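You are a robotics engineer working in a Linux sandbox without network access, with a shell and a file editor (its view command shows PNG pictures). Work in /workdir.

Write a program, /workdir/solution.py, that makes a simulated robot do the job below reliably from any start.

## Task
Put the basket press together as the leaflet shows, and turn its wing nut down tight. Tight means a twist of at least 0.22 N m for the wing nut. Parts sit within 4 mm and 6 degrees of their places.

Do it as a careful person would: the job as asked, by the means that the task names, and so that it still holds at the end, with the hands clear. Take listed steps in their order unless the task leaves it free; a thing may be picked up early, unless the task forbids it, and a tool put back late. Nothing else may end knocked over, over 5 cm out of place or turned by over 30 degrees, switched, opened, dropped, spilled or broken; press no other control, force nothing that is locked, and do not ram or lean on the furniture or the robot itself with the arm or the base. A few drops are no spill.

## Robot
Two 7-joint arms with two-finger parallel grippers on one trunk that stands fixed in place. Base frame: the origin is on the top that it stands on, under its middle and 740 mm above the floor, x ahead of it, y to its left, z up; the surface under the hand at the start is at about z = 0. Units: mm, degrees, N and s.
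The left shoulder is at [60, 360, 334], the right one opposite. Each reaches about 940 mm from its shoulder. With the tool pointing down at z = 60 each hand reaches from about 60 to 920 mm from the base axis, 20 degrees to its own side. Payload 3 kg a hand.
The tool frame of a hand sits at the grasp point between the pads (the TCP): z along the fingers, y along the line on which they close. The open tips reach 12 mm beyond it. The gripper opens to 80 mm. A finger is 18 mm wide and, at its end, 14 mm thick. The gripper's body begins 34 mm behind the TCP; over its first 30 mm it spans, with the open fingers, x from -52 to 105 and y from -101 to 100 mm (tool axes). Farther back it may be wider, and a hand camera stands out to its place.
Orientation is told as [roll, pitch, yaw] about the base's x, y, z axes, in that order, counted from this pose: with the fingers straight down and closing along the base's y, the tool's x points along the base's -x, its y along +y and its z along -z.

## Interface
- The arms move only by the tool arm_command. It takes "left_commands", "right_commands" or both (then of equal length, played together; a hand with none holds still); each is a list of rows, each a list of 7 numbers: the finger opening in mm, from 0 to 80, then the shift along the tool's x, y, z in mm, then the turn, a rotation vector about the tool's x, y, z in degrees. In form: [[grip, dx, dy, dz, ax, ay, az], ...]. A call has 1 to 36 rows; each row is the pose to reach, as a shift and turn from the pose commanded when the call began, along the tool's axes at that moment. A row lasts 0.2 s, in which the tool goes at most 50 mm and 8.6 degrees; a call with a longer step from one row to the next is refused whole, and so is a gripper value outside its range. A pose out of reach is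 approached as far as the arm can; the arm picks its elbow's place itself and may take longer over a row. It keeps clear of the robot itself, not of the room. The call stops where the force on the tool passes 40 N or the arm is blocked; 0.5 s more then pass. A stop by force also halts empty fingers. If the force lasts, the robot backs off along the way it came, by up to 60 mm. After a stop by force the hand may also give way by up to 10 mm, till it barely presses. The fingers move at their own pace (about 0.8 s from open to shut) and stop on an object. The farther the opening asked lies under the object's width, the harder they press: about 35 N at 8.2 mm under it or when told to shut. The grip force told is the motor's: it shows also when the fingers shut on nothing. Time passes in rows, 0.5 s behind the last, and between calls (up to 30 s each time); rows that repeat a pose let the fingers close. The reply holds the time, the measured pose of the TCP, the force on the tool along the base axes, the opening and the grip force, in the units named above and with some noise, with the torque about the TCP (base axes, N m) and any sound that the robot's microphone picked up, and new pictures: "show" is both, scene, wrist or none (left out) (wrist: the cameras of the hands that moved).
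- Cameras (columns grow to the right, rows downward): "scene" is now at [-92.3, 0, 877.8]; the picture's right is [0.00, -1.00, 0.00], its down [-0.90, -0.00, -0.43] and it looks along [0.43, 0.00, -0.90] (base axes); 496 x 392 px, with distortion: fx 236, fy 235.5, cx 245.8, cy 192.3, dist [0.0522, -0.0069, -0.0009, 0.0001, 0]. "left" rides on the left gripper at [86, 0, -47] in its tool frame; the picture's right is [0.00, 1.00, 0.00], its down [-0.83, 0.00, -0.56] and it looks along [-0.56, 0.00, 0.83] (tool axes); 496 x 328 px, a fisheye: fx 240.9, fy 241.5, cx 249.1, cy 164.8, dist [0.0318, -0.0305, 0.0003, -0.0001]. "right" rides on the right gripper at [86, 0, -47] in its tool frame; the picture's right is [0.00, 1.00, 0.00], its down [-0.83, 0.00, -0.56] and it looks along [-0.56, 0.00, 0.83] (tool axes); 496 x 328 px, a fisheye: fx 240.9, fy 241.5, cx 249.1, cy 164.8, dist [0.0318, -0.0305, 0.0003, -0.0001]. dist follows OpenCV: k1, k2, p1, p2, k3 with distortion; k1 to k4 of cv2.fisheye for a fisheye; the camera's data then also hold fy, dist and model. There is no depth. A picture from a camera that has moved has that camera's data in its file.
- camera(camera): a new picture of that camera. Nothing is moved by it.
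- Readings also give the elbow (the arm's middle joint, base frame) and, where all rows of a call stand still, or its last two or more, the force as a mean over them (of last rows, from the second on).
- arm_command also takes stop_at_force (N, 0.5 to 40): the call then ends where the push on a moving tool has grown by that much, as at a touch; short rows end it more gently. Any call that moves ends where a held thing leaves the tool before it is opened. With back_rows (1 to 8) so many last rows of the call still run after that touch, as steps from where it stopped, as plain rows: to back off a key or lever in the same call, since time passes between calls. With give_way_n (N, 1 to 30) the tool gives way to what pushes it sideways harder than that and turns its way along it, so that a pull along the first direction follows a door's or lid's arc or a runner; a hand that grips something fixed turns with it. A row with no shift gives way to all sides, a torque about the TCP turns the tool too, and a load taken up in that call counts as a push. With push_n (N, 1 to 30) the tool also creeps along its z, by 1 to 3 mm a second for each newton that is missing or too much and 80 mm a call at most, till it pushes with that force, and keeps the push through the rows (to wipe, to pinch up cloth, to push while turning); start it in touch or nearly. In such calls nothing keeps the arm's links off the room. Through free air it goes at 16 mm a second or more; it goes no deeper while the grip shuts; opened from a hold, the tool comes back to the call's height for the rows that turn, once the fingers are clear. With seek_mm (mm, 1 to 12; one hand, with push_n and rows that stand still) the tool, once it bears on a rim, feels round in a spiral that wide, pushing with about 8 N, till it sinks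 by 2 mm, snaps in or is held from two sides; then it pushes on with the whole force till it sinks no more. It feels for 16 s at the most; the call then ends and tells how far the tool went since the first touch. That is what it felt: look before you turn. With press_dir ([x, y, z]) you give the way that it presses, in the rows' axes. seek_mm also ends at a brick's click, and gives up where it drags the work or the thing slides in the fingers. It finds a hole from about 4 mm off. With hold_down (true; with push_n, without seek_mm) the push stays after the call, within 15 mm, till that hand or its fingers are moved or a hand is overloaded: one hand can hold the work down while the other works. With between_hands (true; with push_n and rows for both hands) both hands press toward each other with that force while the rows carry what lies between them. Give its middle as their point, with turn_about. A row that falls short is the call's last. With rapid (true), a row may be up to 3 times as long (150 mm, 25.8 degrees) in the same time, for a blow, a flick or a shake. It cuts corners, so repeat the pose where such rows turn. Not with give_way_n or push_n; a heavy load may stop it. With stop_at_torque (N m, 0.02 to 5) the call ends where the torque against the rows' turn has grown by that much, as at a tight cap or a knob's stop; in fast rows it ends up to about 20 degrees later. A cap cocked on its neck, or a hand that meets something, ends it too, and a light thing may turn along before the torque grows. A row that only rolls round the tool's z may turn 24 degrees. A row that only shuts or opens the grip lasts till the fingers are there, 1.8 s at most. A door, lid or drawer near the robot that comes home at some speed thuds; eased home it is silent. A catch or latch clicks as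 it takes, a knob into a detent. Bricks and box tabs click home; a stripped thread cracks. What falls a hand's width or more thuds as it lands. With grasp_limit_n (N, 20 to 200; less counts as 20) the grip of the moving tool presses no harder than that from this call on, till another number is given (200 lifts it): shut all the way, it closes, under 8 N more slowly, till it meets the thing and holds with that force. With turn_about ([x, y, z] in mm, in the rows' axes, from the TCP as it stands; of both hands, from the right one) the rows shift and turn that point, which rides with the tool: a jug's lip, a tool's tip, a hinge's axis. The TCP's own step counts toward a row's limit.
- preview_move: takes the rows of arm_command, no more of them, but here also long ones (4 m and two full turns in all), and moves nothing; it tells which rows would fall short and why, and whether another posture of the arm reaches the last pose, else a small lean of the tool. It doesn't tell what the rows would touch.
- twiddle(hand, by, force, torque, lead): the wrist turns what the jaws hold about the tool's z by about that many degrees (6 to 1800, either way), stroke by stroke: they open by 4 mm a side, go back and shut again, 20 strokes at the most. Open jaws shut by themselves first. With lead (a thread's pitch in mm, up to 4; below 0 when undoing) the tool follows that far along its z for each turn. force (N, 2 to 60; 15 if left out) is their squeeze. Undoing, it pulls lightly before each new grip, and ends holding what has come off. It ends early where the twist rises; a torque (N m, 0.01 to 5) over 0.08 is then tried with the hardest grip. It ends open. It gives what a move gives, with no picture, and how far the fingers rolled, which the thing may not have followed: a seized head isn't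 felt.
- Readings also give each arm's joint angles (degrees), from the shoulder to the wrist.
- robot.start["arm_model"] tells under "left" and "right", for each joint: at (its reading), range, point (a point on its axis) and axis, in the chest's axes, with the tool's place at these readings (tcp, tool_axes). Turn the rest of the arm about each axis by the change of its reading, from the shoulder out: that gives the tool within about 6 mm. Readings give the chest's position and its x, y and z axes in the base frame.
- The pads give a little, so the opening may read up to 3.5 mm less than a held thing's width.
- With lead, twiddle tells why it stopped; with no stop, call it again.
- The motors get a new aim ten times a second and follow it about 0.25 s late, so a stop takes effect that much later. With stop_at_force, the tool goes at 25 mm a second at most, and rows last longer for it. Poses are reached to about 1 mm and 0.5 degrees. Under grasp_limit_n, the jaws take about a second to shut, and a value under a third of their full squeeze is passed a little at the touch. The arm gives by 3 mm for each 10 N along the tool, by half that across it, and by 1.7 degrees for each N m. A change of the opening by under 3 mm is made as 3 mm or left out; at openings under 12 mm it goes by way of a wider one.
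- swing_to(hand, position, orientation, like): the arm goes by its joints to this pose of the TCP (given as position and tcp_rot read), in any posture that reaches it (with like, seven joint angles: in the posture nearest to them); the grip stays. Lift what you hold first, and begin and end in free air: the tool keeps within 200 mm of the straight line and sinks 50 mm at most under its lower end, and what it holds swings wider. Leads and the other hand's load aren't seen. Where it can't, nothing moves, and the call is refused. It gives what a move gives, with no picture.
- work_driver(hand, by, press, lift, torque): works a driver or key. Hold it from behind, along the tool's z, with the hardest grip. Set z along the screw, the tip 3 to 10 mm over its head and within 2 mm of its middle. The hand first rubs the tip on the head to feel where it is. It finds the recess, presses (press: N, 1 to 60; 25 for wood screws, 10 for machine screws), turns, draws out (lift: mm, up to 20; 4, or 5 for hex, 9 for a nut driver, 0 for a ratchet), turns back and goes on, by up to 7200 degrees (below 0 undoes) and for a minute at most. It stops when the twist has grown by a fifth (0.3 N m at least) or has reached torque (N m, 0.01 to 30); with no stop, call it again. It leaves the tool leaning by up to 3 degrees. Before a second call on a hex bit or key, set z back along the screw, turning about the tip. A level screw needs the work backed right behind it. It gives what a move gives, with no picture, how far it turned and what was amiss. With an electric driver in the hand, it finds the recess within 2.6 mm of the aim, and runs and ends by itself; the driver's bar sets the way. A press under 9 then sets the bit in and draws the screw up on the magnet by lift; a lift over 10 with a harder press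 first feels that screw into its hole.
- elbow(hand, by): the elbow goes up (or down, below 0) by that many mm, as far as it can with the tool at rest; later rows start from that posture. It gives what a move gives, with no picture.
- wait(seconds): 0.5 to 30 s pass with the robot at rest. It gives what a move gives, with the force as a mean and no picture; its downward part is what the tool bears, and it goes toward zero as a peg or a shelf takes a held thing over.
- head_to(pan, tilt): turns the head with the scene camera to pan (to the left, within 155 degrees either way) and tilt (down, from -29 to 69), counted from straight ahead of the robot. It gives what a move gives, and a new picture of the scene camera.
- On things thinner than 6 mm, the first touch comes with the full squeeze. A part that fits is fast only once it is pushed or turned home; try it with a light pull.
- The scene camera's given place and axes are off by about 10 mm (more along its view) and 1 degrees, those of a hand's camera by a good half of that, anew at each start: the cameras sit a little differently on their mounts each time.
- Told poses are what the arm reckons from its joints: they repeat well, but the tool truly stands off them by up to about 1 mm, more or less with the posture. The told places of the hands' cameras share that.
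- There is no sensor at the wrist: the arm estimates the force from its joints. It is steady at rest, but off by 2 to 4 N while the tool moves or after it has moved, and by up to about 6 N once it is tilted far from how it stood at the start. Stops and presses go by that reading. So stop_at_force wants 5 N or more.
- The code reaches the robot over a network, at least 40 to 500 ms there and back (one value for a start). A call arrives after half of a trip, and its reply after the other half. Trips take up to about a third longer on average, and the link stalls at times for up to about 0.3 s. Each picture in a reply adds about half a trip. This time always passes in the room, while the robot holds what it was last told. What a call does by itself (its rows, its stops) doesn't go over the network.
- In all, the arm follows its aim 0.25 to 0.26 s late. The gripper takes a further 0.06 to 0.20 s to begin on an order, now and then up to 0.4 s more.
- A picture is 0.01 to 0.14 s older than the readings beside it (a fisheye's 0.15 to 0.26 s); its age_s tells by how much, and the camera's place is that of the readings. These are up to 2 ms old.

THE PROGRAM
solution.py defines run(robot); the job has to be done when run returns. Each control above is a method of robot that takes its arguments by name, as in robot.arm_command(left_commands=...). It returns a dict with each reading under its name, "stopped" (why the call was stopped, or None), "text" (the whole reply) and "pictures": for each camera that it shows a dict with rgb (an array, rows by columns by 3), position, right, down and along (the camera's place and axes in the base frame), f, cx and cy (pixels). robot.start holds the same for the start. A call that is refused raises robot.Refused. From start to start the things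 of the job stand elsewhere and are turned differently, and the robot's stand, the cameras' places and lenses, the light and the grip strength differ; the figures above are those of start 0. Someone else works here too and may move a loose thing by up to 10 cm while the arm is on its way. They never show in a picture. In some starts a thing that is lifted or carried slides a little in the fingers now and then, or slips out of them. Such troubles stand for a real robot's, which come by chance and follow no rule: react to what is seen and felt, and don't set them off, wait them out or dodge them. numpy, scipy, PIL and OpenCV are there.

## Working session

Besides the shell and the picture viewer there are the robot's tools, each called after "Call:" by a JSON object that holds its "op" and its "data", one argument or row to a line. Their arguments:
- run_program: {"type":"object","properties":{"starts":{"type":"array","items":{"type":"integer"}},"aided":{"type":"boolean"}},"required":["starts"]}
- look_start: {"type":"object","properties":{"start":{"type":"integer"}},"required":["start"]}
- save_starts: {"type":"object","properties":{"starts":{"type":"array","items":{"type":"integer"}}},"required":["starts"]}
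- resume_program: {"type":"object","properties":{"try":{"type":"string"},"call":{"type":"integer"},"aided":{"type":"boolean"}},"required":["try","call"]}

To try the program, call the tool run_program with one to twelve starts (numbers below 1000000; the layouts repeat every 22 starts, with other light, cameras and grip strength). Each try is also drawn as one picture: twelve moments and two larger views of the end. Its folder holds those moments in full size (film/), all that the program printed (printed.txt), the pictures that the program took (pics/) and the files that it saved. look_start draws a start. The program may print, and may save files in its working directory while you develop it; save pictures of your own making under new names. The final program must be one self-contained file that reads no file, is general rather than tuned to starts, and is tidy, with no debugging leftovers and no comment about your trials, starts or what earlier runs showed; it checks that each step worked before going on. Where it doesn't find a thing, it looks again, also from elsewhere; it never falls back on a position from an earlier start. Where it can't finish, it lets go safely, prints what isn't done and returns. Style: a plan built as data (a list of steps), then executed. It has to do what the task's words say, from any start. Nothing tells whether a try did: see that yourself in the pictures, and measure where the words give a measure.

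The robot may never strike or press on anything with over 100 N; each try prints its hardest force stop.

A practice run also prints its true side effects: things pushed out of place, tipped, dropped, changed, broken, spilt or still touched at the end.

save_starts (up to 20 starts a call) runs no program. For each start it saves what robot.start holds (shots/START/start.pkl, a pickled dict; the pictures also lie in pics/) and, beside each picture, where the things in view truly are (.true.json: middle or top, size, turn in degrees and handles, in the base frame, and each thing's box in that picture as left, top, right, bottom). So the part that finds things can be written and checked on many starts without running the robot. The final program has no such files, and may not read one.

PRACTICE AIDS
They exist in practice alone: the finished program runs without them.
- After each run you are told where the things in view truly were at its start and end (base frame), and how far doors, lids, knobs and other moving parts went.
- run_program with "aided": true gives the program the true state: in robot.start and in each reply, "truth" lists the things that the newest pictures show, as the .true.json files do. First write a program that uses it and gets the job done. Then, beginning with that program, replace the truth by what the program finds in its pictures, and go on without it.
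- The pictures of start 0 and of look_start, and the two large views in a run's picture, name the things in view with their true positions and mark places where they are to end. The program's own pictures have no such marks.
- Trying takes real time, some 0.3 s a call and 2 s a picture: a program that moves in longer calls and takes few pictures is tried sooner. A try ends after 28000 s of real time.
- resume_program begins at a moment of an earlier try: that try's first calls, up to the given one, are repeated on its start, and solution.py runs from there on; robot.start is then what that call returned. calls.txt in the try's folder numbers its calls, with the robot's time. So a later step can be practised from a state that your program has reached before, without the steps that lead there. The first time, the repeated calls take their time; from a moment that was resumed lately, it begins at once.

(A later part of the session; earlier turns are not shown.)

Call:
{"op": "run_program", "data": {
  "starts": [8,5,19],
  "aided": true
}}

```text
start 8: the program crashed; ended at 336 s after 180 calls; force stops 0; side effects: press stave4 is still touched; picture: runs/010_start8/film.png
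truly, at the start (base frame, mm): basket press middle [308.0, -10.0, 77.0], turned -22.0 degrees; oak stave middle [441.0, 361.0, 53.0], turned -91.0 degrees; oak stave middle [440.0, 303.0, 53.0], turned -91.0 degrees; oak stave middle [439.0, 245.0, 53.0], turned -91.0 degrees; oak stave middle [439.0, 187.0, 53.0], turned -91.0 degrees; oak stave middle [321.0, 362.0, 53.0], turned -91.0 degrees; oak stave middle [320.0, 304.0, 53.0], turned -91.0 degrees; oak stave middle [319.0, 246.0, 53.0], turned -91.0 degrees; oak stave middle [319.0, 188.0, 53.0], turned -91.0 degrees; pressing plate middle [240.0, -274.0, 25.0], turned 3.0 degrees; steel hoop middle [396.0, -237.0, 17.0], turned -19.0 degrees; pressing block middle [434.0, -357.0, 45.0], turned -166.0 degrees; brass collar middle [370.0, -365.0, 15.0], turned 72.0 degrees; wing nut middle [162.0, -203.0, 14.0], turned 97.0 degrees; press leaflet middle [614.0, -17.0, 133.0], turned -90.0 degrees; fittings board middle [351.0, -300.0, 5.0], turned -90.0 degrees
truly, at the end (base frame, mm): basket press middle [308.0, -10.0, 77.0], turned -22.0 degrees; oak stave middle [440.0, 361.0, 53.0], turned -91.0 degrees; oak stave middle [294.0, -44.0, 73.0], turned -22.0 degrees; oak stave middle [439.0, 245.0, 53.0], turned -91.0 degrees; oak stave middle [439.0, 187.0, 53.0], turned -91.0 degrees; oak stave middle [334.0, -40.0, 89.0], turned -158.0 degrees; oak stave middle [320.0, 304.0, 53.0], turned -91.0 degrees; oak stave middle [319.0, 246.0, 53.0], turned -91.0 degrees; oak stave middle [319.0, 188.0, 53.0], turned -91.0 degrees; pressing plate middle [312.0, 1.0, 45.0], turned 11.0 degrees; steel hoop middle [396.0, -237.0, 17.0], turned -19.0 degrees; pressing block middle [313.0, 1.0, 95.0], turned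 -113.0 degrees; brass collar middle [370.0, -365.0, 15.0], turned 72.0 degrees; wing nut middle [162.0, -203.0, 14.0], turned 97.0 degrees; press leaflet middle [614.0, -17.0, 133.0], turned -90.0 degrees; fittings board middle [351.0, -300.0, 5.0], turned -90.0 degrees
1, 0.7] t[-0.05, 0.21, 0.09] w8.1  
  #41 put PRESS 0.85 at [312.   -0.4  -1.3] tilt 0.3 d [ 0.2  0.5 -0.5  0.   0.   0.1] 
  #42 put STAVE 0.62 at [294.7 -43.8  70.9] tilt 0.2 d [ 0.1 -0.1 -0.4  0.4 -0.1 -0.2] err [ 0.7 -0.8 -2.1] true tilt 0
SEATED stave 1 [ 0.1 -0.1 -0.4  0.4 -0.1 -0.2] 0.62
== stave 2 after call 159 clock 305.6
  plan stave 2 (4.3, 'left', 'grip', 3, 'to', [331.0, -44.0, 71.0]) 0.4s
  #43 take STAVE 0.51 at [319.9 361.3  52.5] tilt 0.3 d [-0.8  0.7  0.2 -0.   0.  -0. ] err [-1.1 -0.7 -0.5] true tilt 0
    c167 l {'stop_at_force': 8} p[319.7, 360.7, 95.3] f[-2.1, 5.2, 1.1] t[-0.48, -0.07, 0.17] w25.0  
    c168 l {} p[319.7, 360.9, 95.4] f[-1.9, 5.4, 1.5] t[-0.49, -0.12, 0.15] w8.3  
  #44 check_hold STAVE 0.76 at [319.4 374.8  86.5] tilt 0.5 d [ 0.1 -0.2 -0.2 -0.3  0.   0.3] err [-0.6 -0.2 -0.5] true tilt 1
  #45 check_hold STAVE 0.74 at [328.8 -44.3 197.2] tilt 5.2 d [-3.7 -1.   1.3 -1.3  5.   0.5] err [-3.2 -2.3  0.2] true tilt 0
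  #46 aim PRESS 0.56 at [310.7  -0.2  -1. ] tilt 0.2 d [1.3 0.4 0.3 0.  0.1 0.2] 
  #47 check_hold STAVE 0.57 at [328.5 -44.7  96.5] tilt 0.8 d [-0.4 -0.3  0.3 -0.5  0.3  0.2] err [-4.5 -2.7  0.5] true tilt 5
  #48 aim PRESS 0.80 at [311.1  -0.3  -1.2] tilt 0.2 d [-0.4 -0.1 -0.1  0.   0.1  0.1] 
  #49 check_hold STAVE 0.51 at [328.4 -43.9  96.6] tilt 1.8 d [-1.2 -0.2  0.2 -0.2  1.5 -0.1] err [-5.6 -3.9  0.6] true tilt 5
  #50 aim PRESS 0.78 at [311.1  -0.3  -1.2] tilt 0.3 d [-0.   0.  -0.1  0.   0.   0. ] 
  NEWKEY stopped in row 7 (left hand) the force on the tool changed by as much as was asked; the commanded pose now lies on the row's line, as far along as the tool got
    c180 l {'stop_at_force': 8} p[329.8, -43.5, 131.9] f[1.6, 0.0, -0.7] t[-0.09, 0.12, 0.01] w8.3 stopped in row 7 (left hand): the force on the tool changed by as much as was asked; the commanded pose now lies on the row's line, as far along as the tool got 
== end after call 180 clock 336.2
real 532s cpu 75s calls 180
Traceback (most recent call last):
  File "solution.py", line 1180, in run
    _mark(j,n);j.fit(n)
               ~~~~~^^^
  File "solution.py", line 1084, in fit
    self.put(name, carry)
    ~~~~~~~~^^^^^^^^^^^^^
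  File "solution.py", line 1060, in put
    raise Trouble("blocked")
<run_path>.Trouble: blocked

start 5: the program crashed; ended at 316 s after 155 calls; force stops 0; side effects: press stave4 is still touched; picture: runs/010_start5/film.png
truly, at the start (base frame, mm): basket press middle [323.0, 9.0, 77.0], turned 118.0 degrees; oak stave middle [433.0, 377.0, 53.0], turned -88.0 degrees; oak stave middle [435.0, 319.0, 53.0], turned -88.0 degrees; oak stave middle [438.0, 261.0, 53.0], turned -88.0 degrees; oak stave middle [440.0, 203.0, 53.0], turned -88.0 degrees; oak stave middle [313.0, 373.0, 53.0], turned -88.0 degrees; oak stave middle [315.0, 315.0, 53.0], turned -88.0 degrees; oak stave middle [318.0, 257.0, 53.0], turned -88.0 degrees; oak stave middle [320.0, 199.0, 53.0], turned -88.0 degrees; pressing plate middle [250.0, -409.0, 25.0], turned 5.0 degrees; steel hoop middle [411.0, -227.0, 17.0], turned 123.0 degrees; pressing block middle [465.0, -404.0, 45.0], turned 147.0 degrees; brass collar middle [393.0, -366.0, 15.0], turned 104.0 degrees; wing nut middle [163.0, -225.0, 14.0], turned -151.0 degrees; press leaflet middle [616.0, 8.0, 133.0], turned -90.0 degrees; fittings board middle [332.0, -304.0, 5.0], turned -93.0 degrees
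truly, at the end (base frame, mm): basket press middle [323.0, 9.0, 77.0], turned 118.0 degrees; oak stave middle [433.0, 377.0, 53.0], turned -88.0 degrees; oak stave middle [435.0, 319.0, 53.0], turned -88.0 degrees; oak stave middle [438.0, 261.0, 53.0], turned -88.0 degrees; oak stave middle [440.0, 203.0, 53.0], turned -88.0 degrees; oak stave middle [293.0, 46.0, 87.0], turned -153.0 degrees; oak stave middle [316.0, 315.0, 53.0], turned -88.0 degrees; oak stave middle [318.0, 257.0, 53.0], turned -88.0 degrees; oak stave middle [320.0, 199.0, 53.0], turned -88.0 degrees; pressing plate middle [314.0, 4.0, 45.0], turned 21.0 degrees; steel hoop middle [411.0, -227.0, 17.0], turned 123.0 degrees; pressing block middle [313.0, 5.0, 95.0], turned -155.0 degrees; brass collar middle [393.0, -366.0, 15.0], turned 104.0 degrees; wing nut middle [163.0, -225.0, 14.0], turned -151.0 degrees; stave board middle [347.0, 287.0, 12.0], turned -88.0 degrees; press leaflet middle [616.0, 8.0, 133.0], turned -90.0 degrees
.8  -1. ] tilt 0.2 d [-0.2 -0.  -0.2  0.  -0.1  0.1] 
  #36 put BLOCK 0.76 at [312.8   3.9  93.2] tilt 0.3 d [ 0.5  0.9 -0.8 -0.1 -0.1  0. ] err [-0.2 -1.1 -1.8] true tilt 0
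SEATED block [ 0.5  0.9 -0.8 -0.1 -0.1  0. ] 0.76
== stave 1 after call 133 clock 278.5
  plan stave 1 (4.2, 'left', 'grip', 3, 'to', [292.0, 45.0, 72.0]) 0.3s
  NEWKEY left joints allow a turn about the tool's z of [300.0, -90.0]
  #37 take STAVE 0.45 at [313.2 372.1  52.6] tilt 0.3 d [-0.2 -1.1 -0.   0.3 -0.   0. ] err [ 0.2 -0.9 -0.4] true tilt 0
    c142 l {'stop_at_force': 8} p[314.4, 372.4, 95.4] f[-1.4, -2.2, 0.5] t[0.19, 0.1, 0.02] w25.0  
    c143 l {} p[314.3, 372.3, 95.2] f[-1.5, -2.2, 0.5] t[0.2, 0.1, 0.03] w8.5  
  #38 check_hold STAVE 0.54 at [314.6 380.2  88.9] tilt 6.2 d [-5.2 -1.6  2.1 -0.5  6.1  0.4] err [ 0.6 -5.8  1.9] true tilt 1
  #39 check_hold STAVE 0.60 at [291.5  44.6 196.9] tilt 0.5 d [ 4.9  0.7 -1.2  0.9 -6.1 -0.4] err [-0.5 -0.4 -0.1] true tilt 1
  #40 aim PRESS 0.52 at [312.8   4.5  -0.5] tilt 0.2 d [-0.7  1.3  0.5  0.   0.   0.2] 
  #41 check_hold STAVE 0.57 at [290.8  45.8  96. ] tilt 0.4 d [ 0.3  0.2 -0.6  0.3 -0.3  0.3] err [-0.2 -0.2 -1. ] true tilt 0
  #42 aim PRESS 0.73 at [313.    4.3  -0.5] tilt 0.2 d [ 0.  -0.3  0.1  0.1  0.  -0. ] 
  #43 check_hold STAVE 0.64 at [289.9  45.7  97.4] tilt 1.9 d [-1.1  0.7 -0.1  1.   1.6  0. ] err [-2.1 -0.3 -0.6] true tilt 0
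  #44 aim PRESS 0.74 at [313.    4.4  -0.5] tilt 0.2 d [ 0.1  0.  -0.   0.1 -0.  -0.1] 
  NEWKEY stopped in row 8 (left hand) the force on the tool changed by as much as was asked; the commanded pose now lies on the row's line, as far along as the tool got
    c155 l {'stop_at_force': 8} p[291.2, 45.8, 129.4] f[-1.6, -3.4, 1.8] t[0.57, -0.13, -0.05] w8.5 stopped in row 8 (left hand): the force on the tool changed by as much as was asked; the commanded pose now lies on the row's line, as far along as the tool got 
== end after call 155 clock 316.0
real 495s cpu 75s calls 155
Traceback (most recent call last):
  File "solution.py", line 1180, in run
    _mark(j,n);j.fit(n)
               ~~~~~^^^
  File "solution.py", line 1084, in fit
    self.put(name, carry)
    ~~~~~~~~^^^^^^^^^^^^^
  File "solution.py", line 1060, in put
    raise Trouble("blocked")
<run_path>.Trouble: blocked

start 19: the program crashed; ended at 279 s after 150 calls; force stops 0; side effects: none; picture: runs/010_start19/film.png
truly, at the start (base frame, mm): basket press middle [311.0, -22.0, 77.0], turned -96.0 degrees; oak stave middle [429.0, 357.0, 53.0], turned -87.0 degrees; oak stave middle [432.0, 299.0, 53.0], turned -87.0 degrees; oak stave middle [434.0, 241.0, 53.0], turned -87.0 degrees; oak stave middle [437.0, 183.0, 53.0], turned -87.0 degrees; oak stave middle [309.0, 351.0, 53.0], turned -87.0 degrees; oak stave middle [312.0, 293.0, 53.0], turned -87.0 degrees; oak stave middle [315.0, 235.0, 53.0], turned -87.0 degrees; oak stave middle [317.0, 177.0, 53.0], turned -87.0 degrees; pressing plate middle [215.0, -264.0, 25.0], turned -60.0 degrees; steel hoop middle [370.0, -213.0, 17.0], turned -98.0 degrees; pressing block middle [468.0, -395.0, 45.0], turned 62.0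 degrees; brass collar middle [351.0, -350.0, 15.0], turned -91.0 degrees; wing nut middle [235.0, -411.0, 24.0], turned -128.0 degrees; press leaflet middle [607.0, -9.0, 133.0], turned -90.0 degrees; stave board middle [343.0, 265.0, 12.0], turned -87.0 degrees
truly, at the end (base frame, mm): basket press middle [312.0, -22.0, 77.0], turned -96.0 degrees; oak stave middle [429.0, 357.0, 53.0], turned -87.0 degrees; oak stave middle [432.0, 299.0, 53.0], turned -87.0 degrees; oak stave middle [434.0, 241.0, 53.0], turned -87.0 degrees; oak stave middle [437.0, 183.0, 53.0], turned -87.0 degrees; oak stave middle [308.0, 365.0, 53.0], turned -87.0 degrees; oak stave middle [312.0, 293.0, 53.0], turned -87.0 degrees; oak stave middle [315.0, 235.0, 53.0], turned -87.0 degrees; oak stave middle [317.0, 177.0, 53.0], turned -87.0 degrees; pressing plate middle [322.0, -24.0, 45.0], turned -51.0 degrees; steel hoop middle [370.0, -213.0, 17.0], turned -98.0 degrees; pressing block middle [322.0, -23.0, 95.0], turned 115.0 degrees; brass collar middle [351.0, -350.0, 15.0], turned -91.0 degrees; wing nut middle [235.0, -411.0, 24.0], turned -128.0 degrees; stave board middle [343.0, 265.0, 12.0], turned -87.0 degrees; gilt-rimmed glass middle [312.0, -585.0, 51.0], turned -90.0 degrees
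132 r {'stop_at_force': 8} p[323.6, -24.0, 210.7] f[-2.3, -0.3, 1.5] t[0.16, -0.35, 0.22] w36.5  
  !!MOVED basket press [311.0, -22.0, 77.0] -96.0 -> [312.0, -22.0, 77.0] -96.0 by call 133
    c133 r {'stop_at_force': 10} p[323.1, -24.2, 126.7] f[-4.3, 5.9, -0.8] t[0.14, -0.15, 0.18] w36.5  
  #35 put PRESS 0.79 at [323.  -24.   -0.4] tilt 0.1 d [-0.1 -0.4 -0.2  0.1 -0.1 -0.1] 
  #36 put BLOCK 0.83 at [323.2 -23.7  93.9] tilt 0.3 d [ 0.5 -0.2 -0.7 -0.2 -0.1 -0. ] err [ 1.2 -0.7 -1.1] true tilt 0
SEATED block [ 0.5 -0.2 -0.7 -0.2 -0.1 -0. ] 0.83
== stave 1 after call 136 clock 256.0
  plan stave 1 (4.1, 'left', 'grip', 3, 'to', [328.0, 23.0, 72.0]) 0.4s
  #37 take STAVE 0.54 at [308.9 350.5  52.8] tilt 1.0 d [-0.2 -1.4  0.   0.1 -0.1  0. ] err [-0.1 -0.5 -0.2] true tilt 0
    c145 l {'stop_at_force': 8} p[309.7, 350.2, 95.1] f[3.4, 0.5, 0.9] t[0.07, 0.35, -0.24] w24.4  
    c146 l {} p[309.8, 350.2, 95.0] f[3.7, 0.4, 0.8] t[0.08, 0.34, -0.26] w8.6  
  #38 check_hold STAVE 0.77 at [309.1 364.   87.6] tilt 0.8 d [-0.6 -0.5 -0.1  0.  -0.7 -0.2] err [ 0.1 -0.   0.6] true tilt 0
  NEWKEY stopped (left hand) the held thing left the tool; the commanded pose is now the measured one
    STOPPED swing_to stopped (left hand): the held thing left the tool; the commanded pose is now the measured one
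== end after call 150 clock 278.5
real 466s cpu 74s calls 150
Traceback (most recent call last):
  File "solution.py", line 1180, in run
    _mark(j,n);j.fit(n)
               ~~~~~^^^
  File "solution.py", line 1084, in fit
    self.put(name, carry)
    ~~~~~~~~^^^^^^^^^^^^^
  File "solution.py", line 1057, in put
    seat, tool = self.aim(name, carry)
                 ~~~~~~~~^^^^^^^^^^^^^
  File "solution.py", line 1042, in aim
    self.go(hand, self.in_free_air(hand, above @ tool), above @ tool, shift(z=rise) @ tool)
    ~~~~~~~^^^^^^^^^^^^^^^^^^^^^^^^^^^^^^^^^^^^^^^^^^^^^^^^^^^^^^^^^^^^^^^^^^^^^^^^^^^^^^^^
  File "solution.py", line 795, in go
    self.travel(hand, posture)
    ~~~~~~~~~~~^^^^^^^^^^^^^^^
  File "solution.py", line 785, in travel
    raise Trouble(f"the {hand} arm was stopped: {self.reply['stopped']}")
<run_path>.Trouble: the left arm was stopped: stopped (left hand): the held thing left the tool; the commanded pose is now the measured one
```

```bash
cd /workdir && ls && wc -l src/*.py dev/*.py && cat dev/build.sh && cat src/00_head.py src/10_shapes.py
```

```text
dev
pics
runs
shots
solution.py
src
start0
    81 src/00_head.py
   123 src/10_shapes.py
   107 src/20_body.py
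   285 src/30_vision.py
    38 src/35_parts.py
   189 src/40_motion.py
    74 src/45_planning.py
   173 src/50_job.py
    30 dev/base0.py
     9 dev/cache.py
    42 dev/cam0.py
    86 dev/debug.py
    34 dev/dims.py
     9 dev/ed.py
    16 dev/kin0.py
  1084 dev/lib.py
     9 dev/mont.py
    16 dev/rect.py
    34 dev/t_find.py
    63 dev/util.py
     7 dev/x1.py
    23 dev/x_survey.py
  2532 total
#!/bin/bash
# build.sh [extra files]: joins src/*.py (and extras) into solution.py; always refreshes dev/lib.py
cd /workdir
python3 - "$@" <<'P'
import glob,sys
t='\n\n\n'.join(open(f).read().strip('\n') for f in sorted(glob.glob('src/*.py')))+'\n'
open('dev/lib.py','w').write(t)
open('solution.py','w').write(t+''.join('\n\n'+open(f).read() for f in sys.argv[1:]))
P
"""Puts the basket press together as its leaflet shows and turns the wing nut down tight.

Things are found by matching the edges of their shapes in the cameras' pictures. For each part a grasp is
planned that suits both the place where it lies and its seat. The job itself is the list PLAN at the end.
Units: mm, degrees, N, N m. A pose is a 4 x 4 matrix, in the base frame unless said otherwise.
"""
import math
from collections import namedtuple

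import cv2
import numpy as np
from scipy.spatial.transform import Rotation


class Trouble(Exception):
    """A step did not work as planned."""


# ---------------------------------------------------------------- poses

def frame(position=(0, 0, 0), axes=np.eye(3)):
    pose = np.eye(4)
    pose[:3, :3], pose[:3, 3] = axes, position
    return pose


def shift(x=0.0, y=0.0, z=0.0):
    return frame((x, y, z))


def turn(x=0.0, y=0.0, z=0.0):
    return frame(axes=Rotation.from_rotvec([x, y, z], degrees=True).as_matrix())


def step_of(six):
    """The pose, or poses, made of a shift and a rotation vector."""
    six = np.asarray(six, float)
    pose = np.zeros(six.shape[:-1] + (4, 4))
    pose[..., :3, :3] = Rotation.from_rotvec(six[..., 3:], degrees=True).as_matrix()
    pose[..., :3, 3], pose[..., 3, 3] = six[..., :3], 1.0
    return pose


def six_of(pose):
    return np.r_[pose[:3, 3], Rotation.from_matrix(pose[:3, :3]).as_rotvec(degrees=True)]


def inverse(pose):
    return frame(-pose[:3, 3] @ pose[:3, :3], pose[:3, :3].T)


def placed(pose, points):
    """Points given in a pose (or in each of many poses), seen from outside."""
    return np.asarray(points, float) @ np.swapaxes(pose[..., :3, :3], -1, -2) + pose[..., None, :3, 3]


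def norm(vectors):
    return np.linalg.norm(vectors, axis=-1)


def unit(vectors):
    return vectors / (norm(vectors)[..., None] + 1e-12)


def angle_between(a, b):
    return math.degrees(math.acos(np.clip(np.dot(a, b), -1, 1)))


def tilt_of(pose):
    return angle_between(pose[:3, 2], (0, 0, 1))


FINGERS_DOWN = turn(y=180)


def tool_pose(position, orientation):
    return frame(position, Rotation.from_euler("xyz", orientation, degrees=True).as_matrix()) @ FINGERS_DOWN


def orientation_of(pose):
    return Rotation.from_matrix((pose @ FINGERS_DOWN)[:3, :3]).as_euler("xyz", degrees=True)
# ---------------------------------------------------------------- shapes

def circle(radius, z):
    """Edge samples of a circle about the z axis: rows of a point and its tangent."""
    a = np.linspace(0, 2 * np.pi, int(np.clip(1.6 * radius, 14, 56)), endpoint=False)
    return np.c_[radius * np.cos(a), radius * np.sin(a), np.full_like(a, z), -np.sin(a), np.cos(a), 0 * a]


def line(start, end, count=None):
    start, way = np.asarray(start, float), np.subtract(end, start, dtype=float)
    count = count or int(np.clip(norm(way) / 6, 4, 20))
    return np.c_[start + np.outer((np.arange(count) + 1) / (count + 1), way), np.tile(unit(way), (count, 1))]


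def loop(corners):
    return np.vstack([line(a, b) for a, b in zip(corners, np.roll(corners, -1, axis=0))])


def rectangle(x, y, z, pose=np.eye(4)):
    return loop(placed(pose, [(-x, -y, z), (x, -y, z), (x, y, z), (-x, y, z)]))


class Tube:
    """A cylinder about the z axis, with a bore if its inner radius is above zero."""

    def __init__(self, inner, outer, low, high):
        self.inner, self.outer, self.low, self.high = inner, outer, low, high
        self.edges = np.vstack([circle(r, z) for r in (inner, outer) if r for z in (low, high)])

    def distance(self, points):
        r = np.hypot(points[..., 0], points[..., 1])
        across = np.maximum(r - self.outer, self.inner - r) if self.inner else r - self.outer
        along = np.maximum(points[..., 2] - self.high, self.low - points[..., 2])
        return np.where((across > 0) & (along > 0), np.hypot(across, along), np.maximum(across, along))

    def contour(self, eye):
        """The two lines along which a look from the eye grazes the wall."""
        far = math.hypot(eye[0], eye[1])
        if far <= self.outer:
            return []
        middle, half = math.atan2(eye[1], eye[0]), math.acos(self.outer / far)
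        feet = [(self.outer * math.cos(a), self.outer * math.sin(a)) for a in (middle - half, middle + half)]
        return [line((*foot, self.low), (*foot, self.high)) for foot in feet]


class Prism:
    """A convex polygon in the x-z plane, drawn out along y."""

    def __init__(self, polygon, y_from, y_to):
        ends = [np.array([(x, y, z) for x, z in polygon], float) for y in (y_from, y_to)]
        self.edges = np.vstack([loop(ends[0]), loop(ends[1])] + [line(a, b) for a, b in zip(*ends)])
        sides = unit(np.cross(np.roll(ends[0], -1, axis=0) - ends[0], (0, 1, 0)))
        sides *= np.sign(((ends[0] - ends[0].mean(0)) * sides).sum(1))[:, None]
        self.normals = np.vstack([sides, (0, -1, 0), (0, 1, 0)])
        self.offsets = np.r_[(sides * ends[0]).sum(1), -y_from, y_to]

    def distance(self, points):
        heights = self.normals @ points.reshape(-1, 3).T - self.offsets[:, None]
        return heights.max(0).reshape(points.shape[:-1])

    def contour(self, eye):
        return []


def box(x_from, x_to, y_from, y_to, low, high):
    return Prism([(x_from, low), (x_to, low), (x_to, high), (x_from, high)], y_from, y_to)


class Shape:
    """Solids, with the edges and the tint (ranges of hue and saturation) that they show in a picture."""

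    def __init__(self, solids, edges=None, tint=None):
        self.solids, self.tint = solids, tint
        self.surface = np.vstack([solid.edges[:, :3] for solid in solids])
        self.edges = np.vstack(edges or [solid.edges for solid in solids])
        self.radius = norm(self.surface).max() + 2
        points = np.random.default_rng(0).uniform(self.surface.min(0), self.surface.max(0), (600, 3))
        self.core = points[self.distance(points) < -1.2][:40]

    def distance(self, points):
        return np.minimum.reduce([solid.distance(points) for solid in self.solids])

    def outline(self, eye):
        return np.vstack([self.edges] + [edge for solid in self.solids for edge in solid.contour(eye)])


def distance_to(things, points, limit=60.0):
    """How far each point is from the nearest of some (shape, pose) pairs, up to a limit."""
    flat = points.reshape(-1, 3)
    nearest = np.full(len(flat), limit)
    for shape, pose in things:
        way = flat - pose[:3, 3]
        near = np.einsum("ij,ij->i", way, way) < (shape.radius + limit) ** 2
        if near.any():
            nearest[near] = np.minimum(nearest[near], shape.distance(way[near] @ pose[:3, :3]))
    return nearest.reshape(points.shape[:-1])


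# The press has its origin on the table under the spindle; every loose part has it in its middle.
FLOOR_Z, RING_Z, SPINDLE_TOP, SLOT_RADIUS = 30.0, 45.5, 154.0, 47.0
SLOTS = [turn(z=45 * k) @ shift(y=SLOT_RADIUS) for k in range(8)]
PRESS = Shape(
    [box(-94.5, 94.5, -84.5, 84.5, 0, 18), Tube(71.6, 76.8, 18, 43.5), Tube(38.3, 58.1, 18, 43.4),
     Tube(0, 4.8, FLOOR_Z, SPINDLE_TOP)],
    [rectangle(94.5, 84.5, 18), circle(71.6, 43.5), circle(76.8, 43.5), circle(38.3, RING_Z), circle(58.1, RING_Z),
     circle(3.4, SPINDLE_TOP)] + [rectangle(14.7, 5.1, 43.4, slot) for slot in SLOTS])
PLATE = Shape([Tube(0, 36, -15, -1.5), Tube(0, 16, -1.5, 15)],
              [circle(36, -15), circle(36, -1.5), circle(16, -1.5), circle(16, 15), circle(5.7, 15)], (32, 51, 0.42, 1.3))
BLOCK = Shape([Tube(0, 19, -35, 35)], [circle(r, z) for r in (8.5, 19) for z in (-35, 35)], (44, 72, 0.28, 0.95))
COLLAR = Shape([Tube(0, 16, -5, 5)], [circle(r, z) for r in (6.5, 16) for z in (-5, 5)], (64, 95, 0.55, 2))
HOOP = Shape([Tube(43, 59, 4, 7), Tube(55, 59, -7, 4)], [circle(43, 7), circle(59, 7), circle(59, -7)], (-180, 180, -1, 0.38))
STAVE = Shape([box(-14, 14, -4.5, 4.5, -40.7, 40.7), box(-12.7, 12.7, -3.3, 3.3, -42.5, 42.5)],
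              [rectangle(12.7, 3.3, z) for z in (-42.5, 42.5)] + [box(-14, 14, -4.5, 4.5, -40.7, 40.7).edges],
              (42, 60, 0.6, 1.6))
WING = [(11, -9.5), (29, -4.5), (29, 13.5), (21, 13.5), (11, 6)]
NUT = Shape([Tube(4.8, 12, -13.5, 6.5), Prism(WING, -4, 4), Prism([(-x, z) for x, z in WING], -4, 4)],
            tint=(-10, 28, 0.3, 2.5))
BOARD = Shape([box(-145, 145, -120, 120, 0, 10)])
LEAFLET = Shape([Prism([(-96, 0), (96, 0), (45, 265)], -210, 210)],
                [loop([(-96, -210, 0), (-96, 210, 0), (45, 210, 265), (45, -210, 265)])], (-180, 180, -1, 0.33))
KEEP_OUT = Shape([box(0, 900, -900, 900, 0, 280)])
GLASS = Shape([Tube(25.5, 28, 88, 92), Tube(0, 23, 10, 60)], [circle(25.5, 92), circle(28, 92)])
HOLDER = Shape([Tube(26.5, 29.5, 10, 48)], [circle(26.5, 48), circle(29.5, 48)])
```

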